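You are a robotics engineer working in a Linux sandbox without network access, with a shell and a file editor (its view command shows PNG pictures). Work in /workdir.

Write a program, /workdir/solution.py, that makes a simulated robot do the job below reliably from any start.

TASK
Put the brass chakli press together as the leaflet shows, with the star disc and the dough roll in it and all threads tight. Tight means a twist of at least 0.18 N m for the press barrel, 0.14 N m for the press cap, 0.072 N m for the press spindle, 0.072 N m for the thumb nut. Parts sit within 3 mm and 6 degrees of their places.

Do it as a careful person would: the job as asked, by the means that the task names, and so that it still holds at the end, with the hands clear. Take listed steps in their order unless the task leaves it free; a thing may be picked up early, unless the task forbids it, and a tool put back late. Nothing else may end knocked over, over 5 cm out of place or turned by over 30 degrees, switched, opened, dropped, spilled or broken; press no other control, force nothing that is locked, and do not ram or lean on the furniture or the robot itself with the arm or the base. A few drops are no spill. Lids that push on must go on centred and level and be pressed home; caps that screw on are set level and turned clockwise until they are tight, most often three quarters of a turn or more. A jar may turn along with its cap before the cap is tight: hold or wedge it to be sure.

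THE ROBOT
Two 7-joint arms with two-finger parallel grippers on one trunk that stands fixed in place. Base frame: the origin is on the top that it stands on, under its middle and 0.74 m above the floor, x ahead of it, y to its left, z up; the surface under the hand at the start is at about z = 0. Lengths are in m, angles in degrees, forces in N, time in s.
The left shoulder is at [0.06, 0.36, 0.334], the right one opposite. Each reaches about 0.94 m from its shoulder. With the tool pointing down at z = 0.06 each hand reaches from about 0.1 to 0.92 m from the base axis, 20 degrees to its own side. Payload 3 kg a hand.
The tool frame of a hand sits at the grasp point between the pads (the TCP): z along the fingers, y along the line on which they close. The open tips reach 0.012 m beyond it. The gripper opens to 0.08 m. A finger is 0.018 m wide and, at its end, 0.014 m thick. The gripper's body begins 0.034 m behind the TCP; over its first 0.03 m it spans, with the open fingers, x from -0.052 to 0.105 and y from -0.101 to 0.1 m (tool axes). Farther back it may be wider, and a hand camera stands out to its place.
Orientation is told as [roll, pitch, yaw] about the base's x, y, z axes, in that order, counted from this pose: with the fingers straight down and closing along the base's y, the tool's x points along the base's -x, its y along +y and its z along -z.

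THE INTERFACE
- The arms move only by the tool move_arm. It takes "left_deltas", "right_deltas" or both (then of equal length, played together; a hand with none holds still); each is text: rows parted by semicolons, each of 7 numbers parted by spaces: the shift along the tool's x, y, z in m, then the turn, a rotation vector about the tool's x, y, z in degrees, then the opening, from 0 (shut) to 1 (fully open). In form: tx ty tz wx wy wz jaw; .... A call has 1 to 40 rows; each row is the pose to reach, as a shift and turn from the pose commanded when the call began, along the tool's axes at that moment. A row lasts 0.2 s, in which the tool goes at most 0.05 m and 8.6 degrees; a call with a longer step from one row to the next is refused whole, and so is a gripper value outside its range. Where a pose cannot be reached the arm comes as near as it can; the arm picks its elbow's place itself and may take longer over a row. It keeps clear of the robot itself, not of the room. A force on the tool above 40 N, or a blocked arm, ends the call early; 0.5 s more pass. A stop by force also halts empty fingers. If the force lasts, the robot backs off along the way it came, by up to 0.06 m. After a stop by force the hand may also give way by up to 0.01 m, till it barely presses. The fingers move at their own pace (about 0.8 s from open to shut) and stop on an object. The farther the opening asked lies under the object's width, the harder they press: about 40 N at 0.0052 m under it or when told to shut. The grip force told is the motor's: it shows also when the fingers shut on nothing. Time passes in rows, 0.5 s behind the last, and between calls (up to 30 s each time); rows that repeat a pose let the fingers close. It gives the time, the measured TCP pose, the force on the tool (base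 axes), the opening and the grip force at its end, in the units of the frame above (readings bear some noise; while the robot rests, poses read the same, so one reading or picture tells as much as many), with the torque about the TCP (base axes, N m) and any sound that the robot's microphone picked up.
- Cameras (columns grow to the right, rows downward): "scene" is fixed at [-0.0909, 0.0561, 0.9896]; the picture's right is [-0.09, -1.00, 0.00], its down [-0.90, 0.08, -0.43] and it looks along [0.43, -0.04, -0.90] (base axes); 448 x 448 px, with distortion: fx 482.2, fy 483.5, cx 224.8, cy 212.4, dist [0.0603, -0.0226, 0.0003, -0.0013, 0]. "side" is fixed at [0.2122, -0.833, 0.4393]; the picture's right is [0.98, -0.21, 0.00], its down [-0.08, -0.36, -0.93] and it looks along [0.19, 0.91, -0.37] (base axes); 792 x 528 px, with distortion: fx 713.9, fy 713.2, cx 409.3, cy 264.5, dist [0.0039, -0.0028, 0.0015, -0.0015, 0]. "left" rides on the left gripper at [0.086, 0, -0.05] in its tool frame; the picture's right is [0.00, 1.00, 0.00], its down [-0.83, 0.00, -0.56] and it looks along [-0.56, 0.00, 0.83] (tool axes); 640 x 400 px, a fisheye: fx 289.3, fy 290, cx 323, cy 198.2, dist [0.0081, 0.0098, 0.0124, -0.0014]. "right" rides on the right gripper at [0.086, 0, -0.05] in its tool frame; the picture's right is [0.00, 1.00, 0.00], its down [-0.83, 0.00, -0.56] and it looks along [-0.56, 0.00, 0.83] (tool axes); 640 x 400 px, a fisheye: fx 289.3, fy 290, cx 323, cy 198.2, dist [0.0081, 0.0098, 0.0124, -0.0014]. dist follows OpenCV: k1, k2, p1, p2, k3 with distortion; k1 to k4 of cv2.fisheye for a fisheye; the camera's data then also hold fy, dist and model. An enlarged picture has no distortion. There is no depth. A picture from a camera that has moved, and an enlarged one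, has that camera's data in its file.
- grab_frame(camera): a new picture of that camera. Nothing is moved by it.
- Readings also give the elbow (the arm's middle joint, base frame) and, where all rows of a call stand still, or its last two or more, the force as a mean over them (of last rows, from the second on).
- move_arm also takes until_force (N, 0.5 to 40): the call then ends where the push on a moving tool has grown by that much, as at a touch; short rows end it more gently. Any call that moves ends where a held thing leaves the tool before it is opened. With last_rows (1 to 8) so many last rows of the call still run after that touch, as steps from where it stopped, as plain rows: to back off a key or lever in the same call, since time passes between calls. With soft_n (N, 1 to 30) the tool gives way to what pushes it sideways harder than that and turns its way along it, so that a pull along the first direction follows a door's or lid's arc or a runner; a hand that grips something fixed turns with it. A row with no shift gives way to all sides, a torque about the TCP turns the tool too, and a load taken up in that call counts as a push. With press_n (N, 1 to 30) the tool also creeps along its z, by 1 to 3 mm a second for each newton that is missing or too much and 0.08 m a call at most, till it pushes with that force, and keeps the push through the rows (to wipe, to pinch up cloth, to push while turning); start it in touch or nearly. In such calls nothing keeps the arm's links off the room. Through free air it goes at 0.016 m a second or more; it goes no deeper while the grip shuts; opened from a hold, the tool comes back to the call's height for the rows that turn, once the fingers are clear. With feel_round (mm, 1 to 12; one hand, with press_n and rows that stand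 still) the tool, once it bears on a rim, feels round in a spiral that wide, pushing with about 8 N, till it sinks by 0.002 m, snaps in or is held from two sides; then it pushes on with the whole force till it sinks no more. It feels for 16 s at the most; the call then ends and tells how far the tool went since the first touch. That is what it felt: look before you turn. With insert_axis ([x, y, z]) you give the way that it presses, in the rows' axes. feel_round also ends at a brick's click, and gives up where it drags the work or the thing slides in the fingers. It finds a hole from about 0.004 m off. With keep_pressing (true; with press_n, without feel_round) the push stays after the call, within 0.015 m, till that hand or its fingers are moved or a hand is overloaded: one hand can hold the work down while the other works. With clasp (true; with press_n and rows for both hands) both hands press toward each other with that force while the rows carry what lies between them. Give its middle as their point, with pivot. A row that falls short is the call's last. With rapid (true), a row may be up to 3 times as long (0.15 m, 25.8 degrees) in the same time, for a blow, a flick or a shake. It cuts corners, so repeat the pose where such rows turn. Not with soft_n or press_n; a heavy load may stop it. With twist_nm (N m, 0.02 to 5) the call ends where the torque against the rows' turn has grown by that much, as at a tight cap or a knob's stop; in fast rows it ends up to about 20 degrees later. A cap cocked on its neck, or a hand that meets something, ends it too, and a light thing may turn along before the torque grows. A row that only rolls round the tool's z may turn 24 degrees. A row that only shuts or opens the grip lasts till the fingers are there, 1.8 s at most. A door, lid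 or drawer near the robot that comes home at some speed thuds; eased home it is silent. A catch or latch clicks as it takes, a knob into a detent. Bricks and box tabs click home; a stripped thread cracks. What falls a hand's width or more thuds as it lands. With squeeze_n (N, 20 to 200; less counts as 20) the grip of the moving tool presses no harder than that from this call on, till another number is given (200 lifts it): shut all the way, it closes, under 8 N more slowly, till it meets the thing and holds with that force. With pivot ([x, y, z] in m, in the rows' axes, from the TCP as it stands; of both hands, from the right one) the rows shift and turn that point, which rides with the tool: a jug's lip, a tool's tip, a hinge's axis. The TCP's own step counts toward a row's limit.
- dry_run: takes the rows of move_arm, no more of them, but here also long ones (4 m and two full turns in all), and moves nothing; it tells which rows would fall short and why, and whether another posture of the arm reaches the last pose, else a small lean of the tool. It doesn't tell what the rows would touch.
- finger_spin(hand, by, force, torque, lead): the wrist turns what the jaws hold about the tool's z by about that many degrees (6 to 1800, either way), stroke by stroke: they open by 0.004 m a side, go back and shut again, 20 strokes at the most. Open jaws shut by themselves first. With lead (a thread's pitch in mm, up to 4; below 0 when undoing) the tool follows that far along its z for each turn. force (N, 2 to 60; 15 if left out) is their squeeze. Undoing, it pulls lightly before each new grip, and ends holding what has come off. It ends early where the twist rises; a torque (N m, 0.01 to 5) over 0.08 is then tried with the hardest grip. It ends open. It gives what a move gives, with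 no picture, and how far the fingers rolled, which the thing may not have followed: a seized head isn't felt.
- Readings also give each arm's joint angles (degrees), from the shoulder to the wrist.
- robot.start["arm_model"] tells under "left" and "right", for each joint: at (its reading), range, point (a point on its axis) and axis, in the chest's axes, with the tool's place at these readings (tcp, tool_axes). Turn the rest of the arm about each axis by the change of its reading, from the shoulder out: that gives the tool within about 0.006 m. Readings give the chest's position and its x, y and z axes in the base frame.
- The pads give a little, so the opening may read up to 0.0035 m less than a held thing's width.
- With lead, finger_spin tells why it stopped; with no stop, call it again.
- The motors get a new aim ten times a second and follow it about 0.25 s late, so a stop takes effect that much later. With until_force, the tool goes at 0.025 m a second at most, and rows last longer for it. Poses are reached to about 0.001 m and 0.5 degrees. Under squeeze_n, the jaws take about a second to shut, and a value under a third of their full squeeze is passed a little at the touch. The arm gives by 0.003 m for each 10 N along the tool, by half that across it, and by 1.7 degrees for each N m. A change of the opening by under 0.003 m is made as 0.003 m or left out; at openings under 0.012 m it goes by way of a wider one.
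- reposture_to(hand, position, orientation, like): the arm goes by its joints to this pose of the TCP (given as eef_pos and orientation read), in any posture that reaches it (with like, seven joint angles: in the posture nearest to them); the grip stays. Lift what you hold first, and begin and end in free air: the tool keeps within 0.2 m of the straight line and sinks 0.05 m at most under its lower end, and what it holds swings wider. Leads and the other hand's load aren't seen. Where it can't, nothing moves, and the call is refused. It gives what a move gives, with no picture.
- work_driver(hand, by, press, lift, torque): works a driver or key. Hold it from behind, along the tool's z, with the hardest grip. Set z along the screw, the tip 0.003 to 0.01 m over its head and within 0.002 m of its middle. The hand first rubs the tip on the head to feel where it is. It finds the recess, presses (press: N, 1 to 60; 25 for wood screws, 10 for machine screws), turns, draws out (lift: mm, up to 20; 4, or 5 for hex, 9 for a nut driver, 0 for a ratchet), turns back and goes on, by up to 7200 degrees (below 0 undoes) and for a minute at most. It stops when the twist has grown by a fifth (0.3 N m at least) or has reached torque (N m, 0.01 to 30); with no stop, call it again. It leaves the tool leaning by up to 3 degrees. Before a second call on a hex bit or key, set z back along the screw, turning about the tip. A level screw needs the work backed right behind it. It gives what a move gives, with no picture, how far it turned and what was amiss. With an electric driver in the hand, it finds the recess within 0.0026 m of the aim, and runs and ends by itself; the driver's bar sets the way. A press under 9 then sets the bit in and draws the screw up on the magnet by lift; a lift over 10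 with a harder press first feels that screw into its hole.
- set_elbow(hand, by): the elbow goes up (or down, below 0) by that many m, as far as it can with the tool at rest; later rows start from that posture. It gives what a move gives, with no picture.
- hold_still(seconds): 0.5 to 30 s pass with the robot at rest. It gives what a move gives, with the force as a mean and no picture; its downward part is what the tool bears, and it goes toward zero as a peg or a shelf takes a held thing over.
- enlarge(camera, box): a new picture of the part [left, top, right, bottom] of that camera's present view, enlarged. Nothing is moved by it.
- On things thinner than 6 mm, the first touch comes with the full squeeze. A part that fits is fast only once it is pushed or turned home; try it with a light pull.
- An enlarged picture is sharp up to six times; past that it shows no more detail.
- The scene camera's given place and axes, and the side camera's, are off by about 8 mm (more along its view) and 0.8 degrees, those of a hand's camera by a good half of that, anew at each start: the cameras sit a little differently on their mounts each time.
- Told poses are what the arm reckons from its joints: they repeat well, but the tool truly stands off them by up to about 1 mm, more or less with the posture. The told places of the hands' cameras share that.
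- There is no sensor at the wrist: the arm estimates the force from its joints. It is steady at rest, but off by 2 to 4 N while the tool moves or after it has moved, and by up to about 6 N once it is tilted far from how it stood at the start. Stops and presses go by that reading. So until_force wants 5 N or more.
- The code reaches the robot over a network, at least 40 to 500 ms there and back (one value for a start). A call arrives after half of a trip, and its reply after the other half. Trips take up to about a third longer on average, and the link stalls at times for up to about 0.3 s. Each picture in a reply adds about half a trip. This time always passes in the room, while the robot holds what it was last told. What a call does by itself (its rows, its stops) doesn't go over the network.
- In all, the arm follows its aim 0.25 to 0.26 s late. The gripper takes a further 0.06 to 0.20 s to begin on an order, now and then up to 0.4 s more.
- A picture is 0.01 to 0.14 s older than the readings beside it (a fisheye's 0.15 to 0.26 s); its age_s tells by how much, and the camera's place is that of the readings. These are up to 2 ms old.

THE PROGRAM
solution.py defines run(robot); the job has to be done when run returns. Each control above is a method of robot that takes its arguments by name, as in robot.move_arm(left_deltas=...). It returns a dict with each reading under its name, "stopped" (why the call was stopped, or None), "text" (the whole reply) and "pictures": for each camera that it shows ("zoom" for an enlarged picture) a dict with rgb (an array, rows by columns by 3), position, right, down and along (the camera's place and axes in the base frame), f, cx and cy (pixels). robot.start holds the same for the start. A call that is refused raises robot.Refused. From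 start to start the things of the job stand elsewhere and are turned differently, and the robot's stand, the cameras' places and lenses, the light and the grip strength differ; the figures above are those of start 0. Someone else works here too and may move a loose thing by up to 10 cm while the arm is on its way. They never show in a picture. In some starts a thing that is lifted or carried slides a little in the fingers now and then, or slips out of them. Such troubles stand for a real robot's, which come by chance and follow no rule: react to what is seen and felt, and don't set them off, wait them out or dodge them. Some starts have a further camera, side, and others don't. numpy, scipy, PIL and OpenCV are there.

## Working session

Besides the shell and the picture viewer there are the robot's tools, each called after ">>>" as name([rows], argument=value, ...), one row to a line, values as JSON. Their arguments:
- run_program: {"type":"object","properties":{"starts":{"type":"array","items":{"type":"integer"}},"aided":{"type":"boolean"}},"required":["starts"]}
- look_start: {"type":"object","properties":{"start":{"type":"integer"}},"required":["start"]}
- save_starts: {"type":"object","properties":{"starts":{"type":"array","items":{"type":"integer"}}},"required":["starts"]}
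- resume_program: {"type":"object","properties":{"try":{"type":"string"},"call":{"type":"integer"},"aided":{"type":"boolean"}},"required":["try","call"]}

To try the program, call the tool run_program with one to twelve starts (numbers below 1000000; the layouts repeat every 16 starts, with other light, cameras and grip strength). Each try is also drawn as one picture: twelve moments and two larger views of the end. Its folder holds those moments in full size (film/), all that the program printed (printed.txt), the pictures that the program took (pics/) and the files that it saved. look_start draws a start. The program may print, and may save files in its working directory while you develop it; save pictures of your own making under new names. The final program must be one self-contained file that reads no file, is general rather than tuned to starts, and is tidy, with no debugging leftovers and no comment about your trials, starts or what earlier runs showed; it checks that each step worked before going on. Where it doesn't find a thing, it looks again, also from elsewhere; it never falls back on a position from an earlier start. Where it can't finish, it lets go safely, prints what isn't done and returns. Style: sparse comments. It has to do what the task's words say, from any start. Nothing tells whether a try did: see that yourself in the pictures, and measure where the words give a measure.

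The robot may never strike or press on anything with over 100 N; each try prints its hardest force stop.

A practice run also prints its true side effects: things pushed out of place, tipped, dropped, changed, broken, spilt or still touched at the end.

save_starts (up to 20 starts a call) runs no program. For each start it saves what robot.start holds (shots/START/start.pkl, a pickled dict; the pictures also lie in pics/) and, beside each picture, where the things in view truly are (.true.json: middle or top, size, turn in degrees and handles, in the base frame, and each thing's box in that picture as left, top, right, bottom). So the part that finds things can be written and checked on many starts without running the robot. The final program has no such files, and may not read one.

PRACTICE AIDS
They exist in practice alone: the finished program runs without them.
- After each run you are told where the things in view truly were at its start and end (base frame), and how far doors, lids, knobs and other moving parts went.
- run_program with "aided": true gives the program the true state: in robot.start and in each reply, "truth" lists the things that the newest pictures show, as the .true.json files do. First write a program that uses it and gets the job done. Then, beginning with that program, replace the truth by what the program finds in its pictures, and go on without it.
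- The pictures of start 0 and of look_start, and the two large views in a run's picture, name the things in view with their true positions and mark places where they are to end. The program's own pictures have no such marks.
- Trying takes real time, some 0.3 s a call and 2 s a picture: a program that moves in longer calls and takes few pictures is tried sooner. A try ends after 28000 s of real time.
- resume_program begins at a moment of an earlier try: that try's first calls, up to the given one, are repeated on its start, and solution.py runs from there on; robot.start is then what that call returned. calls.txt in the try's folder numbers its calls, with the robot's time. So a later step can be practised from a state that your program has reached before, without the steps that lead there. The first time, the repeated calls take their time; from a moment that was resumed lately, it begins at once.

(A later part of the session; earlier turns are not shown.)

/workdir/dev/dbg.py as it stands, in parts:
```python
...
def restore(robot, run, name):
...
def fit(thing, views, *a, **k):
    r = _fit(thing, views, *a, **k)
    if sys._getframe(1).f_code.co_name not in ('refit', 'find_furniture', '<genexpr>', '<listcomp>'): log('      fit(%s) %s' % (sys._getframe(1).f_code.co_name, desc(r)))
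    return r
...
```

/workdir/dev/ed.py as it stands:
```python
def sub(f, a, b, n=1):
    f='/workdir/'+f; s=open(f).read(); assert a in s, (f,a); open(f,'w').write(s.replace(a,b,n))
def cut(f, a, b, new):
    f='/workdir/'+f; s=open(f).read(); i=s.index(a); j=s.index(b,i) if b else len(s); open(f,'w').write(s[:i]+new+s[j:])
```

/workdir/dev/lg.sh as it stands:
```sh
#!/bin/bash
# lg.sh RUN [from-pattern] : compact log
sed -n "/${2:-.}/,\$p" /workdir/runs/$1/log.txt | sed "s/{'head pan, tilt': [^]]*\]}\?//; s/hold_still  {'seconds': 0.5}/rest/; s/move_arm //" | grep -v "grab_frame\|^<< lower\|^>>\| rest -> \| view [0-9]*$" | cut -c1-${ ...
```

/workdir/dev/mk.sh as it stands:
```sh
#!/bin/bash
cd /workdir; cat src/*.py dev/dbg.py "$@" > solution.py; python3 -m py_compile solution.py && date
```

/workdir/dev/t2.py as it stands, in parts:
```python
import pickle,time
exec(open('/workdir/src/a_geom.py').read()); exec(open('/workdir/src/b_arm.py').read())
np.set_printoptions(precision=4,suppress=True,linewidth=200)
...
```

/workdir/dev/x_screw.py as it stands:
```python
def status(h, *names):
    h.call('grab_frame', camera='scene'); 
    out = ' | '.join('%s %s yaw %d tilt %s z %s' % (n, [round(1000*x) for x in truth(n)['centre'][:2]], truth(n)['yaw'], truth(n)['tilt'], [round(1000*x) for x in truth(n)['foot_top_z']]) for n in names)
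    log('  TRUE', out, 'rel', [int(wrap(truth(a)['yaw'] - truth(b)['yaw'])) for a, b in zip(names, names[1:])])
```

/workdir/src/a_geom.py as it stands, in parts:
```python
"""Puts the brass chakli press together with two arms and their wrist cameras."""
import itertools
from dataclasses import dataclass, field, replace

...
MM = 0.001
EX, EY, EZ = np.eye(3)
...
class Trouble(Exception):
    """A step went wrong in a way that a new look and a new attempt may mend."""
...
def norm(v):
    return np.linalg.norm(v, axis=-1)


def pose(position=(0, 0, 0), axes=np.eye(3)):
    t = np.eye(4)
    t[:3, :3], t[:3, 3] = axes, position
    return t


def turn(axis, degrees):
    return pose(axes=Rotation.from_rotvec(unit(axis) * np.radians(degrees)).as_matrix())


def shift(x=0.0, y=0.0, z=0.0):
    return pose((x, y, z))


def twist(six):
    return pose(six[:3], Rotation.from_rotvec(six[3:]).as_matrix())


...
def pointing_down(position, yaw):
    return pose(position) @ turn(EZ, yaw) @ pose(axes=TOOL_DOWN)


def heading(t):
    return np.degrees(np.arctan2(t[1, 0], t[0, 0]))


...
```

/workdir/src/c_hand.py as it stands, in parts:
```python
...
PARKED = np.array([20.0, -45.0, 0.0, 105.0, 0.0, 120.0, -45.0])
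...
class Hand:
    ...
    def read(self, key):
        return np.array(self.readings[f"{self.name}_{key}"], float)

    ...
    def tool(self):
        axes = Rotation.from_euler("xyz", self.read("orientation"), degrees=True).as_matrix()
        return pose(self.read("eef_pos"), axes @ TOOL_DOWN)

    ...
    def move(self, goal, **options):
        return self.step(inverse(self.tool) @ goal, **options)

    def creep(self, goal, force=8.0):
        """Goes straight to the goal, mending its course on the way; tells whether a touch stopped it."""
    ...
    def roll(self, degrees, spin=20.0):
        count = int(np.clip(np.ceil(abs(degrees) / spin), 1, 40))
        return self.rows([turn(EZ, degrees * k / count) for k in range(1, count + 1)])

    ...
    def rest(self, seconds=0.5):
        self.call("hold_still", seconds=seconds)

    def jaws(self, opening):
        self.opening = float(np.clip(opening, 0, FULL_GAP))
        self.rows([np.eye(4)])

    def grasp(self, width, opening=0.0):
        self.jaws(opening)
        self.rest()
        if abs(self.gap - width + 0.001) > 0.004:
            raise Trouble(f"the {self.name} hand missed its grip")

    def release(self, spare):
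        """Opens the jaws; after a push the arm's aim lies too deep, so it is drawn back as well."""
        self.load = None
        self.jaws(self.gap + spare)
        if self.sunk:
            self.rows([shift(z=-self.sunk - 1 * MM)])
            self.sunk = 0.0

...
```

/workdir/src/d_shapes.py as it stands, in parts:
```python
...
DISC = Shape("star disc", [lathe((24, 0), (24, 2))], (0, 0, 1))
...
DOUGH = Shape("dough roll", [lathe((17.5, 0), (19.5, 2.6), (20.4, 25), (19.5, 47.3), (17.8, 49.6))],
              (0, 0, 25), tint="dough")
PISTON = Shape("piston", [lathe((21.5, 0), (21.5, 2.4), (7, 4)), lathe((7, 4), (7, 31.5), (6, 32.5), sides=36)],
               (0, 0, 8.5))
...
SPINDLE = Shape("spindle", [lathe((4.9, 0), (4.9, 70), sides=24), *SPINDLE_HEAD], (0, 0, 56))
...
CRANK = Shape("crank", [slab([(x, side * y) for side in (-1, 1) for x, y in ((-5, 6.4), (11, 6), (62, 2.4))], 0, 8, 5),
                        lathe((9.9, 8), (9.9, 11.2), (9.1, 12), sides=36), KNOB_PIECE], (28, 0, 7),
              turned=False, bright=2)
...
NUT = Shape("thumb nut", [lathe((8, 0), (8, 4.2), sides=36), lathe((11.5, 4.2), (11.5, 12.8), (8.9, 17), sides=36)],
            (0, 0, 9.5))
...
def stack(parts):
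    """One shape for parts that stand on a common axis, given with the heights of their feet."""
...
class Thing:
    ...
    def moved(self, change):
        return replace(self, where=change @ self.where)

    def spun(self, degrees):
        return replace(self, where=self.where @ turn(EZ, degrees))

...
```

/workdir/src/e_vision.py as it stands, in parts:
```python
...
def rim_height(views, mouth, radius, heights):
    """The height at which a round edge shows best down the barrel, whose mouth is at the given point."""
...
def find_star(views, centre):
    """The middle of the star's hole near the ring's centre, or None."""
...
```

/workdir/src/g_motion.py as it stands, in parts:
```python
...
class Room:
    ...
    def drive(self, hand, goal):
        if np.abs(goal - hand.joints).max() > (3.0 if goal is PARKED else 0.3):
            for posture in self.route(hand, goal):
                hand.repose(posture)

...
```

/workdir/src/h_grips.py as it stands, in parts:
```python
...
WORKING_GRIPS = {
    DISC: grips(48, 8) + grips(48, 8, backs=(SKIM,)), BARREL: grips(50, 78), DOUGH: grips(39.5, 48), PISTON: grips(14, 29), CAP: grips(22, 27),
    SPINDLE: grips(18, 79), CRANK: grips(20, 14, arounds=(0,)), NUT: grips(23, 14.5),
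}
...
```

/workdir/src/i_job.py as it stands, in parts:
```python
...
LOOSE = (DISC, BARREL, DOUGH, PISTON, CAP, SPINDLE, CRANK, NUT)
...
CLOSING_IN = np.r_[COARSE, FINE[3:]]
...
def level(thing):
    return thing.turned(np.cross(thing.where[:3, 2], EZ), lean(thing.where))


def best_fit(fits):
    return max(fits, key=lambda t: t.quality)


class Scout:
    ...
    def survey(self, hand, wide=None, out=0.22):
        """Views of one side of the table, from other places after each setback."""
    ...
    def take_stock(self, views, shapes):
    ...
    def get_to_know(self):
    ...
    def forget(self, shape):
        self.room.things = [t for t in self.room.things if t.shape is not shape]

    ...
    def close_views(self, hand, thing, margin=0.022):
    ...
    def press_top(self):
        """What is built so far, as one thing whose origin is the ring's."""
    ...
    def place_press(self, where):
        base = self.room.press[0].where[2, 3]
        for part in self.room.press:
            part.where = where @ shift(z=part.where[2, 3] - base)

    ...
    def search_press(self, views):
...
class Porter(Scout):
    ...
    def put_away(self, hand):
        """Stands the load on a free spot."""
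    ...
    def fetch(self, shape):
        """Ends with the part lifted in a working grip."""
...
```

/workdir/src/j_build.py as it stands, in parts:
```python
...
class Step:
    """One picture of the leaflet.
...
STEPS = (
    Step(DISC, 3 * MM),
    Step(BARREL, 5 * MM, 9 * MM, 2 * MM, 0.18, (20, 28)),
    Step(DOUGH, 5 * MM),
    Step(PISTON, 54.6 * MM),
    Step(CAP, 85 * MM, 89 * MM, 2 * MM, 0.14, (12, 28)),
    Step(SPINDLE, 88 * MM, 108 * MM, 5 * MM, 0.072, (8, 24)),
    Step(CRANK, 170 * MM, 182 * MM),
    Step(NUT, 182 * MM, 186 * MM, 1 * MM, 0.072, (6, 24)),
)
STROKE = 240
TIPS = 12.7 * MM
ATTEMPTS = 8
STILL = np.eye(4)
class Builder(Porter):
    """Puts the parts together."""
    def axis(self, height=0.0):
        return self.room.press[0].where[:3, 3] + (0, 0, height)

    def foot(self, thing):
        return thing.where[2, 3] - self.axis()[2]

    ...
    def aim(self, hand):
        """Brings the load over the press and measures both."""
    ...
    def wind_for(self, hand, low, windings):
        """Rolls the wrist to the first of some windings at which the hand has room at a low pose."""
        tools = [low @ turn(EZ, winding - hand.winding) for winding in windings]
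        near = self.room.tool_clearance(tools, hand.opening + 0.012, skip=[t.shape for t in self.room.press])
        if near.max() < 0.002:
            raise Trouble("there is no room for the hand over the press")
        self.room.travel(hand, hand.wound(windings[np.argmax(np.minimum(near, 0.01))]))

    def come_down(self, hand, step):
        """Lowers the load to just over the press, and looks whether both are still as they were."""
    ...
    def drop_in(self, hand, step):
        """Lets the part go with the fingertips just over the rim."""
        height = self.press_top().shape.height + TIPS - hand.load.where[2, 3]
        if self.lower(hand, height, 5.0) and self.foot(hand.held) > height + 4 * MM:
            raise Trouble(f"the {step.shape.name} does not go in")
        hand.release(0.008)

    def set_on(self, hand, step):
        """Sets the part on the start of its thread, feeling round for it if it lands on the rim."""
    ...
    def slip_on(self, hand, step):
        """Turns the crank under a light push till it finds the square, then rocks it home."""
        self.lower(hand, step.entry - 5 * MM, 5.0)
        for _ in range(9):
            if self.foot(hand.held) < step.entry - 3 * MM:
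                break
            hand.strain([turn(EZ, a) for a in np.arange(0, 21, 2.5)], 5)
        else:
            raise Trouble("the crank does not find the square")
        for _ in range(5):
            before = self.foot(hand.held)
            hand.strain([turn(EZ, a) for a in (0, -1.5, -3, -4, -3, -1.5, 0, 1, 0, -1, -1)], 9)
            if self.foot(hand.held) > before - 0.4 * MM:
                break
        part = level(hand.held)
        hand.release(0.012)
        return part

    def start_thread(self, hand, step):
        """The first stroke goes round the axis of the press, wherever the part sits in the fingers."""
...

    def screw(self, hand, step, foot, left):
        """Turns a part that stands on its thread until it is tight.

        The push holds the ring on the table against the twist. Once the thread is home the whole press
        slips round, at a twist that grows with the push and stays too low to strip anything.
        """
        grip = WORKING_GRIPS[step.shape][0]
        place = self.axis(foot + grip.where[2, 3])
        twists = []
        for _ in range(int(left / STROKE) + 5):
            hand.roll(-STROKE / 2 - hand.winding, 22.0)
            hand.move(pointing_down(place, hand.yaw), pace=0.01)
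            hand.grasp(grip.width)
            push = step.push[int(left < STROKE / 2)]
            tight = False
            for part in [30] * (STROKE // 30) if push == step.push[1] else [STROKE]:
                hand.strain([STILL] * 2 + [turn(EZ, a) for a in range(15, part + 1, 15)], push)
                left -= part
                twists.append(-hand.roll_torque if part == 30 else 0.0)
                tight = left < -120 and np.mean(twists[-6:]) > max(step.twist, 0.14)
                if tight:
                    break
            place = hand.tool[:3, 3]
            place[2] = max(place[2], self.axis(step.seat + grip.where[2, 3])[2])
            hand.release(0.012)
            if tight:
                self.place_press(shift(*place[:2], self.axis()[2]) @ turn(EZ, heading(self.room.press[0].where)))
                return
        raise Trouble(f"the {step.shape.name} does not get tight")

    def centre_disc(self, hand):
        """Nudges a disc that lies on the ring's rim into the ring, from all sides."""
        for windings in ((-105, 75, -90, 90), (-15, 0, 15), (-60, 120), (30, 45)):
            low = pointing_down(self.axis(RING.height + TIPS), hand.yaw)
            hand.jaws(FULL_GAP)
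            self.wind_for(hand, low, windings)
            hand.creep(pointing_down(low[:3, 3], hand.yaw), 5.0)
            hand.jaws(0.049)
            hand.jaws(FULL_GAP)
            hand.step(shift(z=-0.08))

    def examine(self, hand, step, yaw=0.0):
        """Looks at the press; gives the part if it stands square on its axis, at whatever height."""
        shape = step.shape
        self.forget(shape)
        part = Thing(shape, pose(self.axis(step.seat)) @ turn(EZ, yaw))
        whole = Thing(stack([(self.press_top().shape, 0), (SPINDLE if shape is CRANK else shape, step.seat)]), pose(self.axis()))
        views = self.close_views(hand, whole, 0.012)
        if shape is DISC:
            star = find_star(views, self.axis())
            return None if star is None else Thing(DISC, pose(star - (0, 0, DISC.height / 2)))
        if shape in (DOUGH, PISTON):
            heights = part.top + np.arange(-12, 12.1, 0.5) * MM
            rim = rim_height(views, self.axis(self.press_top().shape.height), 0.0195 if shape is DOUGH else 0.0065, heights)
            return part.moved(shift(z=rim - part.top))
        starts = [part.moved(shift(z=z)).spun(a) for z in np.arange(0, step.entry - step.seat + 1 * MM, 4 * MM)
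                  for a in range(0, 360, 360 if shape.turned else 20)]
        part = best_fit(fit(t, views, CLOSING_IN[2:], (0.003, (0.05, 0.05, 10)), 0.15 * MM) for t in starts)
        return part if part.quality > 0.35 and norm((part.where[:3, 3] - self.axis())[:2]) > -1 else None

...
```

>>> resume_program(try="runs/024_start12", call=552, aided=true)

```text
start 12: the program ran to its end; ended at 1024 s after 138 calls; force stops 0; side effects: none; picture: runs/026_start12/film.png
truly, at the start (base frame, m): press ring middle [0.285, 0.03, 0.007], turned -90.0 degrees; star disc middle [0.365, 0.245, 0.023], turned -90.0 degrees; dough roll middle [0.279, 0.235, 0.033], turned 11.0 degrees; press piston middle [0.229, 0.332, 0.025], turned -54.0 degrees; press crank middle [0.401, -0.197, 0.03], turned 25.0 degrees; press barrel middle [0.387, -0.121, 0.033], turned 62.0 degrees; press cap middle [0.245, -0.13, 0.022], turned 158.0 degrees; press spindle middle [0.36, -0.25, 0.059], turned 90.0 degrees; thumb nut middle [0.228, -0.23, 0.017], turned -64.0 degrees; chakli press leaflet middle [0.581, 0.002, 0.133], turned -91.0 degrees; sieve disc middle [0.365, 0.175, 0.023], turned -90.0 degrees; white crank board middle [0.305, -0.185, 0.022], turned -90.0 degrees; ribbon disc middle [0.365, 0.315, 0.023], turned -90.0 degrees; white disc board middle [0.305, 0.245, 0.011], turned -90.0 degrees
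truly, at the end (base frame, m): press ring middle [0.285, 0.028, 0.007], turned 79.0 degrees; press crank middle [0.304, 0.007, 0.191], turned -48.0 degrees; press barrel middle [0.285, 0.028, 0.05], turned 163.0 degrees; press cap middle [0.285, 0.028, 0.099], turned -151.0 degrees; press spindle middle [0.285, 0.028, 0.139], turned 133.0 degrees; thumb nut middle [0.285, 0.028, 0.191], turned 88.0 degrees; sieve disc middle [0.365, 0.175, 0.023], turned -90.0 degrees; white crank board middle [0.305, -0.185, 0.022], turned -90.0 degrees; white disc board middle [0.305, 0.245, 0.011], turned -90.0 degrees; chakli press leaflet middle [0.581, 0.002, 0.133], turned -91.0 degrees; ribbon disc middle [0.365, 0.315, 0.023], turned -90.0 degrees
CHECKPOINT crank call 585 t 857.4
CHECKPOINT nut_aimed call 611 t 895.8
CHECKPOINT nut_on call 621 t 911.7
CHECKPOINT nut_seated call 690 t 1023.8
```

```bash
cd /workdir && dev/lg.sh 026_start12 . 200 | sed 's/gap.*q\[[^]]*\]//; s/{.until_force.: [0-9.]*}//' | grep -v "^<< wind\|reposture\|rows to 0 0 0 0 0 0 " | awk '/nut_on/{f=1} !f || /TRUE|press_n/' | cut -c1-190
```

```text
  TRUE crank [255, 28] yaw 180 tilt 2 z [230, 274] | spindle [285, 28] yaw 133 tilt 0 z [88, 190] | ring [285, 28] yaw 82 tilt 0 z [0, 14] rel [47, 51]
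['ring       foot [285.1  28.7  -0. ] lean 0.0 axis [-0. -0.  1.] head 0.0 q 0.95', 'star disc  foot [285.1  28.7   3. ] lean 0.0 axis [-0. -0.  1.] head 0.0 q 0.00', 'barrel     foot [285.1
      fit(measure_load) crank      foot [ 0.  -0.4 13.7] lean 179.9 axis [ 0.001 -0.001 -1.   ] head 179.5 q 0.76
<< measure_load 0.1s crank      foot [ 0.  -0.4 13.7] lean 179.9 axis [ 0.001 -0.001 -1.   ] head 179.5 q 0.76
      fit(locate_press) press      foot [285.2  28.7  -0.3] lean 0.0 axis [ 0. -0.  1.] head -3.1 q 0.64
<< locate_press 0.1s press      foot [285.2  28.7  -0.3] lean 0.0 axis [ 0. -0.  1.] head -3.1 q 0.64
<< aim 0.3s 
   #561 5 rows to 0.0004 0.0004 0.0228 -0.12 0.04 -0 0  -> l t820.9 p[0.2857, 0.0294, 0.2218] o[-0.2, 0.0, 12.3] F[0.5, -0.4, -0.9] Tz-0.05 gap0.0185 g45 q[57, -16, -2, 154, -1, 42
   #562 4 rows to 0.0004 -0.0001 0.0066 -0.12 0.04 -0.1 0  -> l t822.3 p[0.2849, 0.0293, 0.2147] o[-0.1, 0.0, 12.3] F[0.4, 0.5, -0.9] Tz-0.17 gap0.0185 g46 q[57, -15, -2, 154, -1, 
   #563 2 rows to -0.0002 -0.0002 0.0024 -0.02 0.04 -0.1 0  -> l t823.3 p[0.2848, 0.0291, 0.2124] o[-0.1, 0.0, 12.3] F[0.3, 0.0, -1.1] Tz-0.01 gap0.0185 g45 q[57, -14, -2, 154, -1,
      fit(come_down) press      foot [285.1  28.3  -0. ] lean 0.0 axis [-0. -0.  1.] head -3.1 q 0.83
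      fit(measure_load) crank      foot [-0.  -0.3 13.8] lean 179.9 axis [-0.001 -0.002 -1.   ] head 179.8 q 0.39
<< measure_load 0.0s crank      foot [-0.  -0.3 13.8] lean 179.9 axis [-0.001 -0.002 -1.   ] head 179.8 q 0.39
   #566 2 rows to -0.0001 -0.0001 0.0023 -0.01 -0.07 0 0  -> l t825.7 p[0.2851, 0.0283, 0.2107] o[-0.2, 0.0, 12.3] F[-0.1, -0.2, -0.5] Tz-0.10 gap0.0185 g45 q[57, -14, -2, 154, -1,
   #567 3 rows to -0.0002 0.0006 0.0034 -0.11 -0.07 0 0  -> l t827.0 p[0.286, 0.0296, 0.2071] o[0.3, 0.1, 12.3] F[-1.7, -0.5, -1.4] Tz-0.02 gap0.0185 g45 q[57, -13, -2, 154, -1, 40
<< come_down 0.1s 
   #568 2 rows to 0.0004 -0.0002 0.0074 0.39 -0.17 -0 0  -> l t828.0 p[0.2851, 0.0293, 0.1992] o[-0.1, -0.4, 12.3] F[0.2, 0.2, -1.2] Tz-0.08 gap0.0185 g45 q[57, -12, -1, 155, -1, 3
   #569 3 rows to 0.0001 -0.0002 0.0054 -0.01 0.33 -0 0  -> l t829.5 p[0.2852, 0.0291, 0.1962] o[-0.2, 0.2, 12.3] F[0.1, 0.6, -1.7] Tz-0.04 gap0.0185 g45 q[57, -12, -2, 155, 0, 37,
   #570 9 rows to 0 0 0 0 0 20 0 {'press_n': 5, 'soft_n': 2} -> l t832.0 p[0.2847, 0.029, 0.1952] o[0.0, -0.2, -7.7] F[-1.4, 1.4, 5.3] Tz0.04   
   #571 9 rows to 0 0 0 0 0 20 0 {'press_n': 5, 'soft_n': 2} -> l t834.4 p[0.2849, 0.0294, 0.1948] o[-0.2, -0.3, -27.4] F[-1.5, 0.6, 2.4] Tz0.11   
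   #572 9 rows to 0 0 0 0 0 20 0 {'press_n': 5, 'soft_n': 2} -> l t836.8 p[0.2847, 0.0296, 0.1902] o[0.4, -0.3, -47.5] F[-0.8, 1.1, -1.2] Tz-0.02   
   #573 11 rows to 0 0 0 0 0 -1 0 {'press_n': 9, 'soft_n': 2} -> l t839.6 p[0.2852, 0.0285, 0.1831] o[0.7, -0.4, -46.6] F[-0.2, 2.7, 9.4] Tz0.13   
   #574 11 rows to 0 0 0 0 0 -1 0 {'press_n': 9, 'soft_n': 2} -> l t842.5 p[0.2847, 0.0288, 0.183] o[1.0, -0.6, -45.7] F[0.2, 2.3, 9.6] Tz0.15   
   #576 1 rows to 0 0 -0.0046 0 0 0 0.38  -> l t844.9 p[0.2843, 0.03, 0.1831] o[1.0, -0.6, -45.7] F[0.1, 0.8, -0.8] Tz0.10   
<< slip_on 0.0s crank      foot [284.7  28.6 169.5] lean 0.0 axis [-0. -0.  1.] head -45.5 q 0.39
   #577 5 rows to -0.0006 0.001 -0.06 0 0 0 0.38  -> l t846.6 p[0.284, 0.0302, 0.2433] o[1.0, -0.6, -45.7] F[0.5, 1.2, -1.7] Tz0.04   
<< examine 2.0s crank      foot [285.1  28.9 170.8] lean 0.0 axis [0. 0. 1.] head -44.7 q 0.83
<< put_on 2.5s crank      foot [285.1  28.9 170.8] lean 0.0 axis [0. 0. 1.] head -44.7 q 0.83
  TRUE crank [307, 7] yaw -46 tilt 4 z [166, 214] | spindle [286, 28] yaw 134 tilt 0 z [88, 190] | ring [286, 28] yaw 82 tilt 0 z [0, 14] rel [-180, 52]
CHECKPOINT crank call 585 t 857.4
<< plan_pick 0.1s thumb nut  foot [ 228.4 -228.6    7.9] lean 8.5 axis [ 0.082 -0.123  0.989] head 0.6 q 0.93 | pick left cost 2.3 around 300 slant 0 open 39
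      fit(inspect) thumb nut  foot [ 228.5 -229.4    8.6] lean 0.0 axis [-0. -0.  1.] head -2.2 q 0.84
<< inspect 0.7s thumb nut  foot [ 228.5 -229.4    8.6] lean 0.0 axis [-0. -0.  1.] head -0.0 q 0.84
<< plan_pick 0.2s thumb nut  foot [ 228.5 -229.4    8.6] lean 0.0 axis [-0. -0.  1.] head -0.0 q 0.84 | pick left cost 1.6 around 225 slant 0 open 39
      fit(pick_up) thumb nut  foot [ 228.2 -229.8    8.4] lean 0.1 axis [-0.001 -0.002  1.   ] head -0.0 q 0.85
      fit(pick_up) thumb nut  foot [ 228.5 -229.5    8.7] lean 0.0 axis [-0. -0.  1.] head 0.1 q 0.84
   #597 9 rows to -0.0004 -0 0.0411 -0.2 0.1 -0.19 0.49  -> l t876.2 p[0.2285, -0.2294, 0.0316] o[0.0, 0.3, -134.6] F[0.1, -0.4, -0.2] Tz0.03 gap0.0385 g0 q[61, 40, 13, 111, -16, 3
   #598 3 rows to -0.0001 0.0001 0.0053 -0 -0.3 0.31 0.49  -> l t877.4 p[0.2289, -0.2292, 0.0263] o[0.2, -0.4, -135.1] F[0.2, 0.7, 0.1] Tz-0.05 gap0.0385 g0 q[61, 40, 13, 111, -16,
   #599 3 rows to -0.0004 -0.0001 0.0031 0.2 0.4 -0.19 0.49  -> l t878.7 p[0.2279, -0.2297, 0.0238] o[0.0, 0.3, -135.1] F[-0.1, 0.8, 0.0] Tz-0.05 gap0.0385 g0 q[61, 41, 12, 110, -1
   #602 2 rows to 0.0001 0 -0.012 0 0 0 0  -> l t882.0 p[0.2284, -0.2304, 0.0357] o[0.0, 0.3, -135.1] F[-0.6, 0.7, -0.3] Tz0.14   
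   #603 4 rows to 0.0003 0 -0.058 0 0 0 0  -> l t883.5 p[0.2286, -0.2291, 0.0933] o[0.0, 0.3, -135.1] F[0.6, 0.1, -0.6] Tz0.11   
<< pick_up 0.1s 
<< fetch 1.0s 
      fit(measure_load) thumb nut  foot [ 1.  -0.1 15. ] lean 179.8 axis [-0.003 -0.001 -1.   ] head 44.8 q 0.99
<< measure_load 0.1s thumb nut  foot [ 1.  -0.1 15. ] lean 179.8 axis [-0.003 -0.001 -1.   ] head 44.8 q 0.99
      fit(locate_press) press      foot [284.5  29.1   0.1] lean 0.0 axis [-0. -0.  1.] head -43.9 q 0.51
      fit(locate_press) press      foot [285.   29.4   0.2] lean 0.0 axis [0. 0. 1.] head -32.1 q 0.16
      fit(locate_press) press      foot [285.   29.4   0.2] lean 0.0 axis [-0. -0.  1.] head -13.0 q 0.14
      fit(locate_press) press      foot [285.1  29.2   0.2] lean 0.0 axis [-0. -0.  1.] head 0.5 q 0.17
      fit(locate_press) press      foot [285.1  29.5   0. ] lean 0.0 axis [ 0. -0.  1.] head 14.0 q 0.16
      fit(locate_press) press      foot [285.3  28.9   0.4] lean 0.0 axis [-0. -0.  1.] head 29.6 q 0.19
      fit(locate_press) press      foot [285.4  28.6   0.3] lean 0.0 axis [-0. -0.  1.] head 44.7 q 0.21
      fit(locate_press) press      foot [284.5  29.5  -0.1] lean 0.0 axis [-0.  0.  1.] head 64.7 q 0.25
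      fit(locate_press) press      foot [284.9  29.3  -0.1] lean 0.0 axis [ 0. -0.  1.] head 77.2 q 0.26
      fit(locate_press) press      foot [285.  29.   0.] lean 0.0 axis [-0. -0.  1.] head 91.1 q 0.23
      fit(locate_press) press      foot [285.1  29.1  -0. ] lean 0.0 axis [ 0. -0.  1.] head 105.0 q 0.23
      fit(locate_press) press      foot [285.   28.9  -0.1] lean 0.0 axis [-0. -0.  1.] head 124.1 q 0.32
      fit(locate_press) press      foot [285.1  29.1   0. ] lean 0.0 axis [0. 0. 1.] head 135.6 q 0.32
      fit(locate_press) press      foot [285.   28.9  -0.2] lean 0.0 axis [-0. -0.  1.] head 150.5 q 0.27
      fit(locate_press) press      foot [284.9  29.1   0. ] lean 0.0 axis [-0. -0.  1.] head 165.4 q 0.18
      fit(locate_press) press      foot [284.9  29.   -0.1] lean 0.0 axis [-0.  0.  1.] head 176.4 q 0.21
      fit(locate_press) press      foot [285.  29.   0.] lean 0.0 axis [0. 0. 1.] head -162.7 q 0.27
      fit(locate_press) press      foot [284.9  29.2   0.2] lean 0.0 axis [0. 0. 1.] head -146.5 q 0.25
      fit(locate_press) press      foot [284.9  29.2   0.2] lean 0.0 axis [0. 0. 1.] head -130.2 q 0.25
      fit(locate_press) press      foot [285.3  28.9   0.2] lean 0.0 axis [-0. -0.  1.] head -120.3 q 0.30
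      fit(locate_press) press      foot [285.   29.1   0.1] lean 0.0 axis [-0. -0.  1.] head -104.1 q 0.21
      fit(locate_press) press      foot [285.1  29.3   0.3] lean 0.0 axis [-0. -0.  1.] head -89.1 q 0.20
      fit(locate_press) press      foot [285.1  29.4   0.3] lean 0.0 axis [-0. -0.  1.] head -73.7 q 0.19
      fit(locate_press) press      foot [285.1  29.4   0.3] lean 0.0 axis [-0.  0.  1.] head -48.4 q 0.47
<< locate_press 1.5s press      foot [284.5  29.1   0.1] lean 0.0 axis [-0. -0.  1.] head -43.9 q 0.51
<< aim 1.8s 
CHECKPOINT nut_aimed call 611 t 895.8
   #613 5 rows to 0.0005 0.0004 0.0232 0.34 -0.07 -0 0  -> l t903.7 p[0.2853, 0.0293, 0.2218] o[-0.1, 0.0, 12.2] F[-0.2, -0.3, -1.0] Tz-0.04 gap0.0213 g45 q[58, -16, -2, 154, -1, 4
   #614 3 rows to -0.0001 0 0.0053 -0.06 -0.17 0 0  -> l t904.9 p[0.2853, 0.0292, 0.2171] o[-0.1, 0.0, 12.2] F[-0.5, 1.3, -0.7] Tz-0.03 gap0.0213 g45 q[58, -15, -2, 154, -1, 41, 69
   #615 3 rows to -0.0002 0.0001 0.0036 -0.06 -0.17 0 0  -> l t906.2 p[0.2849, 0.0291, 0.213] o[-0.1, -0.5, 12.2] F[-1.1, 0.8, -0.5] Tz0.08 gap0.0213 g45 q[58, -14, -2, 154, -2, 40
      fit(come_down) press      foot [285.   28.3   0.8] lean 0.0 axis [ 0. -0.  1.] head -43.9 q 0.61
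      fit(measure_load) thumb nut  foot [ 0.8 -0.1 15.1] lean 179.9 axis [-0.001 -0.001 -1.   ] head 44.8 q 0.82
<< measure_load 0.0s thumb nut  foot [ 0.8 -0.1 15.1] lean 179.9 axis [-0.001 -0.001 -1.   ] head 44.8 q 0.82
   #618 4 rows to -0.0003 0.0002 0.0045 -0.07 0.43 -0 0  -> l t909.0 p[0.2861, 0.0298, 0.2086] o[-0.1, 0.0, 12.2] F[0.7, -0.9, -0.4] Tz-0.06 gap0.0213 g45 q[58, -14, -2, 154, -1, 3
<< come_down 0.1s 
   #619 2 rows to 0.0004 -0.0001 0.0066 -0.07 -0.07 0 0  -> l t910.3 p[0.2851, 0.0294, 0.204] o[-0.1, 0.0, 12.2] F[0.1, 1.3, 0.7] Tz-0.07 gap0.0213 g45 q[58, -13, -2, 155, -1, 38, 
  TRUE nut [285, 29] yaw 83 tilt 0 z [189, 206] | crank [306, 8] yaw -45 tilt 4 z [166, 214] | ring [285, 29] yaw 81 tilt 0 z [0, 14] rel [128, -126]
   #622 32 rows to 0.0012 0.0002 -0 -0 -0.21 -120 0 {'press_n': 6, 'soft_n': 2} -> l t918.7 p[0.284, 0.0295, 0.2035] o[-0.3, 0.8, 132.3] F[0.7, 0.9, 6.2] Tz-0.04 gap0.0213 g45 q[82, -15, -27
  TRUE nut [285, 29] yaw -155 tilt 0 z [188, 205] | crank [305, 7] yaw -46 tilt 4 z [166, 214] | ring [285, 29] yaw 81 tilt 0 z [0, 14] rel [-109, -127]
   #630 18 rows to 0 0 0 -0 -0 -120 0 {'press_n': 6, 'soft_n': 2} -> l t931.2 p[0.2846, 0.0287, 0.2018] o[0.0, 0.8, 130.4] F[1.5, 0.6, 6.6] Tz-0.07   
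  TRUE nut [284, 29] yaw -35 tilt 0 z [187, 205] | crank [305, 7] yaw -46 tilt 4 z [166, 214] | ring [285, 29] yaw 81 tilt 0 z [0, 14] rel [11, -127]
   #638 18 rows to 0 0 0 -0 -0 -120 0 {'press_n': 6, 'soft_n': 2} -> l t943.9 p[0.2847, 0.0295, 0.2014] o[-0.1, -0.2, 133.8] F[1.8, -0.7, 4.0] Tz0.15   
  TRUE nut [284, 29] yaw 85 tilt 0 z [187, 204] | crank [305, 8] yaw -46 tilt 3 z [166, 214] | ring [285, 29] yaw 81 tilt 0 z [0, 14] rel [131, -127]
   #646 18 rows to 0 0 0 -0 -0 -120 0 {'press_n': 6, 'soft_n': 2} -> l t956.9 p[0.2842, 0.0288, 0.2014] o[0.0, 0.1, 136.3] F[1.8, 0.0, 6.3] Tz-0.01   
  TRUE nut [284, 29] yaw -154 tilt 0 z [186, 203] | crank [304, 7] yaw -47 tilt 3 z [167, 214] | ring [285, 29] yaw 80 tilt 0 z [0, 14] rel [-107, -127]
   #654 18 rows to 0 0 0 -0 -0 -120 0 {'press_n': 6, 'soft_n': 2} -> l t969.6 p[0.2847, 0.0287, 0.1995] o[0.0, 0.1, 136.2] F[1.5, -0.1, 6.3] Tz0.14   
  TRUE nut [284, 29] yaw -34 tilt 0 z [185, 203] | crank [304, 7] yaw -47 tilt 3 z [166, 214] | ring [284, 29] yaw 80 tilt 0 z [0, 14] rel [13, -127]
   #662 18 rows to 0 0 0 -0 -0 -120 0 {'press_n': 6, 'soft_n': 2} -> l t982.4 p[0.2846, 0.0289, 0.2001] o[0.0, 0.2, 137.8] F[-1.2, -1.3, 6.2] Tz-0.09   
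  TRUE nut [285, 29] yaw 86 tilt 0 z [185, 202] | crank [305, 7] yaw -47 tilt 4 z [166, 214] | ring [284, 29] yaw 80 tilt 0 z [0, 14] rel [133, -127]
   #670 18 rows to 0 0 0 -0 -0 -120 0 {'press_n': 6, 'soft_n': 2} -> l t995.0 p[0.2848, 0.0289, 0.1989] o[0.0, -0.2, 138.8] F[-1.2, 0.5, 6.5] Tz-0.07   
  TRUE nut [285, 29] yaw -153 tilt 0 z [184, 201] | crank [305, 7] yaw -47 tilt 4 z [166, 214] | ring [285, 29] yaw 80 tilt 0 z [0, 14] rel [-106, -127]
   #678 18 rows to 0 0 0 -0 -0 -120 0 {'press_n': 6, 'soft_n': 2} -> l t1007.5 p[0.2852, 0.0285, 0.1978] o[0.1, 0.0, 139.7] F[0.1, 0.1, 5.1] Tz0.07   
  TRUE nut [284, 29] yaw -32 tilt 0 z [183, 201] | crank [305, 7] yaw -47 tilt 2 z [168, 214] | ring [285, 29] yaw 80 tilt 0 z [0, 14] rel [15, -127]
   #686 18 rows to 0 0 0 -0 -0 -120 0 {'press_n': 6, 'soft_n': 2} -> l t1020.2 p[0.285, 0.0286, 0.199] o[0.1, -0.3, 139.8] F[-0.6, -1.7, 4.0] Tz-0.07   
  TRUE nut [284, 28] yaw 88 tilt 0 z [183, 200] | crank [304, 7] yaw -48 tilt 0 z [170, 213] | ring [285, 28] yaw 79 tilt 0 z [0, 14] rel [136, -127]
```

```bash
cd /workdir
cat > /tmp/ed3.py <<'E'
exec(open('/workdir/dev/ed.py').read())
sub('src/c_hand.py', '''        self.jaws(opening)
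        self.rest()
        if abs(self.gap - width + 0.001) > 0.004:
            raise Trouble(f"the {self.name} hand missed its grip")
''', '''        self.jaws(opening)
        if self.gap > width:
            self.rest()
        if abs(self.gap - width + 0.001) > 0.004:
            raise Trouble(f"the {self.name} hand missed its grip")
''')
sub('src/j_build.py', '''    Step(SPINDLE, 88 * MM, 108 * MM, 5 * MM, 0.072, (8, 24)),
    Step(CRANK, 170 * MM, 182 * MM),
    Step(NUT, 182 * MM, 186 * MM, 1 * MM, 0.072, (6, 24)),''', '''    Step(SPINDLE, 88 * MM, 108 * MM, 5 * MM, 0.072, (8, 22)),
    Step(CRANK, 170 * MM, 182 * MM),
    Step(NUT, 182 * MM, 188.6 * MM, 1 * MM, 0.072, (6, 22)),''')
cut('src/j_build.py', '    def screw(', '    def centre_disc', '''    def tighten(self, hand, step, left):
        """Turns on in short steps; tells whether the twist showed that the thread is home and tight."""
        twists = []
        for turned in range(30, STROKE + 1, 30):
            hand.strain([STILL, STILL, turn(EZ, 15), turn(EZ, 30)], step.push[1])
            twists.append(-hand.roll_torque)
            if turned > left + SURPLUS and len(twists) >= 6 and np.mean(twists[-6:]) > max(step.twist, 0.12):
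                return True
        return False

    def screw(self, hand, step, foot, left):
        """Turns a part that stands on its thread, with about so many degrees left, until it is tight.

        The push holds the ring on the table against the twist. Once the thread is home the whole press
        slips round, at a twist that grows with the push and stays too low to strip anything.
        """
        grip = WORKING_GRIPS[step.shape][0]
        place, tight = self.axis(foot + grip.where[2, 3]), False
        while not tight:
            if left < -5 * STROKE:
                raise Trouble(f"the {step.shape.name} does not get tight")
            hand.roll(-STROKE / 2 - hand.winding, 22.0)
            hand.move(pointing_down(place, hand.yaw), pace=0.01)
            hand.grasp(grip.width)
            if left + SURPLUS > STROKE:
                hand.strain([STILL] * 2 + [turn(EZ, a) for a in range(20, STROKE + 1, 20)], step.push[0])
            else:
                tight = self.tighten(hand, step, left)
            left -= STROKE
            place = np.maximum(hand.tool[:3, 3], (-np.inf, -np.inf, self.axis(step.seat)[2] + grip.where[2, 3]))
            hand.release(0.012)
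        self.place_press(shift(*place[:2], self.axis()[2]) @ turn(EZ, heading(self.room.press[0].where)))

''')
sub('src/j_build.py', 'STROKE = 240\n', 'STROKE = 240\nSURPLUS = 120\n')
cut('src/j_build.py', '    def examine(', None, '''    def examine(self, hand, step):
        """Looks at the press from above; gives the part if it stands square on it, at whatever height."""
        shape, press = step.shape, self.press_top()
        self.forget(shape)
        part = Thing(shape, pose(self.axis(step.seat)))
        whole = Thing(stack([(press.shape, 0), (shape, step.seat)]), pose(self.axis()))
        views = self.close_views(hand, whole, 0.012 if shape.turned else 0.04)
        if shape is DISC:
            star = find_star(views, self.axis())
            return None if star is None else Thing(DISC, pose(star - (0, 0, DISC.height / 2)))
        if shape in (DOUGH, PISTON):
            heights = part.top + np.arange(-12, 12.1, 0.5) * MM
            rim = rim_height(views, self.axis(press.shape.height), 0.0195 if shape is DOUGH else 0.0065, heights)
            return part.moved(shift(z=rim - part.top))
        starts = [part.moved(shift(z=z)).spun(a) for z in np.arange(0, step.entry - step.seat + 1 * MM, 4 * MM)
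                  for a in range(0, 360, 360 if shape.turned else 20)]
        part = best_fit(fit(t, views, CLOSING_IN[2:], (0.003, (0.05, 0.05, 10)), 0.15 * MM) for t in starts)
        return part if part.quality > 0.35 and norm((part.where[:3, 3] - self.axis())[:2]) < 0.005 else None

    def put_on(self, step):
        """Fetches the part and works it into the press."""
        if self.busy.load is None:
            self.fetch(step.shape)
        hand = self.busy
        self.aim(hand)
        self.come_down(hand, step)
        if step.pitch:
            self.set_on(hand, step)
            part = self.start_thread(hand, step)
            self.screw(hand, step, self.foot(part), 360 * (step.entry - step.seat) / step.pitch - STROKE)
        elif step.entry:
            self.slip_on(hand, step)
        else:
            self.drop_in(hand, step)

    def back_off(self, hand):
        """Draws the hand back from whatever it is at; it keeps only what it carries."""
        if hand.load is None:
            hand.release(0.012)
        if hand.tool[2, 3] < 0.26:
            way = shift(z=0.06) @ hand.tool if hand.load else hand.tool @ shift(z=-0.06)
            hand.move(way, pace=0.015)

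    def at_home(self, step, part):
        return part is not None and abs(self.foot(part) - step.seat) < (6 if step.shape is DOUGH else 2.2) * MM

    def go_on_with(self, step):
        """Looks whether the part is on the press already, and finishes it there if it can."""
        hand = self.busy
        part = self.examine(hand, step)
        if part is not None and step.shape is DISC and not self.at_home(step, part):
            self.centre_disc(hand)
            return True
        if part is not None and step.pitch and self.foot(part) < step.entry + 1.5 * MM:
            grip = WORKING_GRIPS[step.shape][0]
            self.place_press(shift(*part.where[:2, 3], self.axis()[2]) @ turn(EZ, heading(self.room.press[0].where)))
            low = pointing_down(self.axis(self.foot(part) + grip.where[2, 3]), hand.yaw)
            hand.jaws(grip.width + 0.012)
            self.wind_for(hand, low, [-115])
            if hand.creep(pointing_down(low[:3, 3], hand.yaw)):
                raise Trouble(f"the hand met something on its way to the {step.shape.name}")
            self.screw(hand, step, self.foot(part), 360 * max(0.0, self.foot(part) - step.seat) / step.pitch)
            return True
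        return self.at_home(step, part)

    def recover(self, step):
        """Finds out afresh where things are; tells whether the part is now thought to be in place."""
        room, hand = self.room, self.busy
        self.back_off(hand)
        if hand.load is not None and room.setbacks % 2:
            self.search_press(self.survey(hand.other, out=0.05))
            self.busy = hand
            return False
        if hand.load is not None:
            self.put_away(hand)
            return False
        if norm(hand.tool[:2, 3] - self.axis()[:2]) < 0.05 and self.go_on_with(step):
            return True
        views = self.survey(hand) + self.survey(hand.other)
        self.search_press(views)
        self.take_stock(views, LOOSE[LOOSE.index(step.shape):])
        return not any(t.shape is step.shape for t in room.things) and self.go_on_with(step)

    def complete(self, step):
        """Does one step of the leaflet, and makes sure of it."""
        room = self.room
        for room.setbacks in range(ATTEMPTS):
            try:
                if not (room.setbacks and self.recover(step)):
                    self.put_on(step)
                self.back_off(self.busy)
                part = self.examine(self.busy, step)
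                if not self.at_home(step, part):
                    raise Trouble(f"the {step.shape.name} is not in its place")
                room.press.append(Thing(step.shape, pose(self.axis(step.seat))))
                self.place_press(pose(self.axis()) @ turn(EZ, heading(part.where)))
                return
            except Trouble as trouble:
                print(f"Setback: {trouble}.")
        raise Trouble(f"the {step.shape.name} could not be fitted")

    def begin(self):
        for self.room.setbacks in range(ATTEMPTS):
            try:
                return self.get_to_know()
            except Trouble as trouble:
                print(f"Setback: {trouble}.")
        raise Trouble("the parts could not be found")

    def finish(self):
        """Puts down whatever is still held and takes both hands away."""
        for act in (self.back_off, self.put_away):
            for hand in self.hands:
                with contextlib.suppress(Trouble):
                    if hand.load is not None or act == self.back_off:
                        act(hand)
        for hand in (self.busy, self.busy.other):
            with contextlib.suppress(Trouble):
                self.room.drive(hand, PARKED)


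def run(robot):
    builder, done = Builder(robot), 0
    try:
        builder.begin()
        for step in STEPS:
            builder.complete(step)
            done += 1
        print("The press is together and its threads are tight.")
    except Trouble as trouble:
        print(f"Stopped, as {trouble}. Not done: {', '.join(step.shape.name for step in STEPS[done:])}.")
    builder.finish()
''')
sub('src/a_geom.py', 'import itertools\n', 'import contextlib\n')
sub('src/j_build.py', '''        part = level(hand.held)
        hand.release(0.012)
        return part
''', '''        hand.release(0.012)
''')
sub('dev/dbg.py', "not in ('refit', 'find_furniture',", "not in ('refit', 'find_furniture', 'locate_press',")
E
python3 /tmp/ed3.py; grep -n itertools src/*.py
cat > dev/e16.py <<'E'
def run(robot):
    job = restore(robot, '026_start12', 'nut_seated'); room = job.room; h = job.busy
    step = STEPS[7]; N = ('nut', 'crank', 'spindle', 'cap', 'barrel', 'ring')
    _s = h.strain
    def strain(*a): _s(*a); status(h, *N)
    h.strain = strain
    job.screw(h, step, 0.1827, 240)
    h.roll(-120 - h.winding, 22.0); h.move(pointing_down(job.axis(0.182 + 0.0145), h.yaw)); h.grasp(0.023)
    for k in range(4): h.strain([STILL] * 3 + [turn(EZ, 24), turn(EZ, 48)], 30)
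    h.release(0.012); job.back_off(h); job.examine(h, step); job.finish()
E
dev/mk.sh dev/x_screw.py dev/e16.py
```

```text
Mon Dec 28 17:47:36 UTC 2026
```

>>> resume_program(try="runs/026_start12", call=690, aided=true)

```text
start 12: the program ran to its end; ended at 1084 s after 48 calls; force stops 0; side effects: none; picture: runs/027_start12/film.png
truly, at the start (base frame, m): press ring middle [0.285, 0.03, 0.007], turned -90.0 degrees; star disc middle [0.365, 0.245, 0.023], turned -90.0 degrees; dough roll middle [0.279, 0.235, 0.033], turned 11.0 degrees; press piston middle [0.229, 0.332, 0.025], turned -54.0 degrees; press crank middle [0.401, -0.197, 0.03], turned 25.0 degrees; press barrel middle [0.387, -0.121, 0.033], turned 62.0 degrees; press cap middle [0.245, -0.13, 0.022], turned 158.0 degrees; press spindle middle [0.36, -0.25, 0.059], turned 90.0 degrees; thumb nut middle [0.228, -0.23, 0.017], turned -64.0 degrees; chakli press leaflet middle [0.581, 0.002, 0.133], turned -91.0 degrees; sieve disc middle [0.365, 0.175, 0.023], turned -90.0 degrees; white crank board middle [0.305, -0.185, 0.022], turned -90.0 degrees; ribbon disc middle [0.365, 0.315, 0.023], turned -90.0 degrees; white disc board middle [0.305, 0.245, 0.011], turned -90.0 degrees
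truly, at the end (base frame, m): press ring middle [0.286, 0.025, 0.007], turned -117.0 degrees; press crank middle [0.277, 0.052, 0.191], turned 109.0 degrees; press barrel middle [0.286, 0.025, 0.05], turned -38.0 degrees; press cap middle [0.286, 0.025, 0.099], turned 9.0 degrees; press spindle middle [0.286, 0.025, 0.139], turned -69.0 degrees; thumb nut middle [0.286, 0.025, 0.191], turned -145.0 degrees
```

```bash
cd /workdir && dev/lg.sh 027_start12 . 400 | sed 's/gap.*q\[[^]]*\]//; s/{.until_force.: [0-9.]*}//; s/ | crank.* rel/ rel/' | grep "TRUE\|press_n\|<<\|sound" | cut -c1-170
```

```text
   #694 14 rows to 0 0 0 -0 -0 -120 0 {'press_n': 6, 'soft_n': 2} -> l t1032.3 p[0.2842, 0.0283, 0.196] o[0.0, -0.2, 139.9] F[-0.4, 0.2, 5.8] Tz0.06   
  TRUE nut [283, 29] yaw -146 tilt 0 z [183, 200] rel [116, 179, -78, 47, 83]
   #701 4 rows to 0 0 0 0 0 30 0 {'press_n': 22, 'soft_n': 2} -> l t1041.3 p[0.2854, 0.0272, 0.1956] o[0.1, -0.5, -9.4] F[1.4, 0.0, 16.8] Tz-0.20   
  TRUE nut [285, 27] yaw -171 tilt 0 z [183, 200] rel [115, 179, -77, 46, 84]
   #703 4 rows to 0 0 0 0 0 30 0 {'press_n': 22, 'soft_n': 2} -> l t1042.9 p[0.2852, 0.0271, 0.1949] o[-0.1, -0.7, -39.2] F[0.6, -1.8, 18.5] Tz-0.17   
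  TRUE nut [285, 27] yaw 161 tilt 0 z [183, 200] rel [113, 178, -77, 46, 83]
   #705 4 rows to 0 0 0 0 0 30 0 {'press_n': 22, 'soft_n': 2} -> l t1044.8 p[0.2854, 0.0266, 0.1945] o[0.0, -0.5, -69.4] F[-0.5, -2.8, 22.0] Tz-0.19   
  TRUE nut [285, 27] yaw 132 tilt 0 z [183, 200] rel [111, 178, -78, 47, 83]
   #707 4 rows to 0 0 0 0 0 30 0 {'press_n': 22, 'soft_n': 2} -> l t1046.5 p[0.2852, 0.0268, 0.1945] o[-0.1, 0.1, -99.2] F[-2.2, 1.9, 24.7] Tz-0.12   
  TRUE nut [285, 27] yaw 102 tilt 0 z [183, 200] rel [109, 178, -78, 47, 82]
   #709 4 rows to 0 0 0 0 0 30 0 {'press_n': 22, 'soft_n': 2} -> l t1048.2 p[0.2852, 0.0277, 0.1945] o[-0.1, -0.1, -128.8] F[-2.1, 1.0, 20.5] Tz-0.27   
  TRUE nut [285, 28] yaw 73 tilt 0 z [183, 200] rel [108, 178, -77, 47, 81]
   #711 4 rows to 0 0 0 0 0 30 0 {'press_n': 22, 'soft_n': 2} -> l t1050.0 p[0.285, 0.0276, 0.1945] o[0.0, 0.0, -158.7] F[1.1, -0.3, 21.5] Tz-0.15   
  TRUE nut [285, 27] yaw 43 tilt 0 z [183, 200] rel [108, 177, -77, 47, 80]
<< tighten 0.1s 
<< screw 0.1s 
   #718 5 rows to 0 0 0 0 0 48 0 {'press_n': 30, 'soft_n': 2} -> l t1058.8 p[0.2867, 0.0263, 0.1948] o[0.3, -0.6, -24.7] F[0.7, -2.1, 26.9] Tz-0.15   
  TRUE nut [287, 25] yaw -3 tilt 0 z [183, 200] rel [107, 178, -77, 47, 80]
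   #720 5 rows to 0 0 0 0 0 48 0 {'press_n': 30, 'soft_n': 2} -> l t1060.8 p[0.2866, 0.025, 0.1945] o[0.3, -0.5, -72.6] F[-2.7, -1.1, 33.0] Tz-0.26   
  TRUE nut [287, 24] yaw -50 tilt 0 z [183, 200] rel [107, 178, -78, 47, 80]
   #722 5 rows to 0 0 0 0 0 48 0 {'press_n': 30, 'soft_n': 2} -> l t1062.8 p[0.2861, 0.0257, 0.1945] o[0.0, -0.1, -120.3] F[-2.0, -2.2, 30.1] Tz-0.34   
  TRUE nut [286, 24] yaw -98 tilt 0 z [183, 200] rel [106, 178, -78, 47, 79]
   #724 5 rows to 0 0 0 0 0 48 0 {'press_n': 30, 'soft_n': 2} -> l t1065.1 p[0.2867, 0.0257, 0.1945] o[-0.1, -0.1, -167.9] F[-0.7, 2.2, 31.0] Tz-0.31   
  TRUE nut [286, 25] yaw -145 tilt 0 z [183, 200] rel [106, 178, -78, 47, 79]
<< back_off 0.0s 
<< examine 0.3s thumb nut  foot [285.9  25.3 183. ] lean 0.0 axis [-0. -0.  1.] head -1.7 q 0.78
<< back_off 0.0s 
<< back_off 0.0s 
<< finish 0.0s 
```

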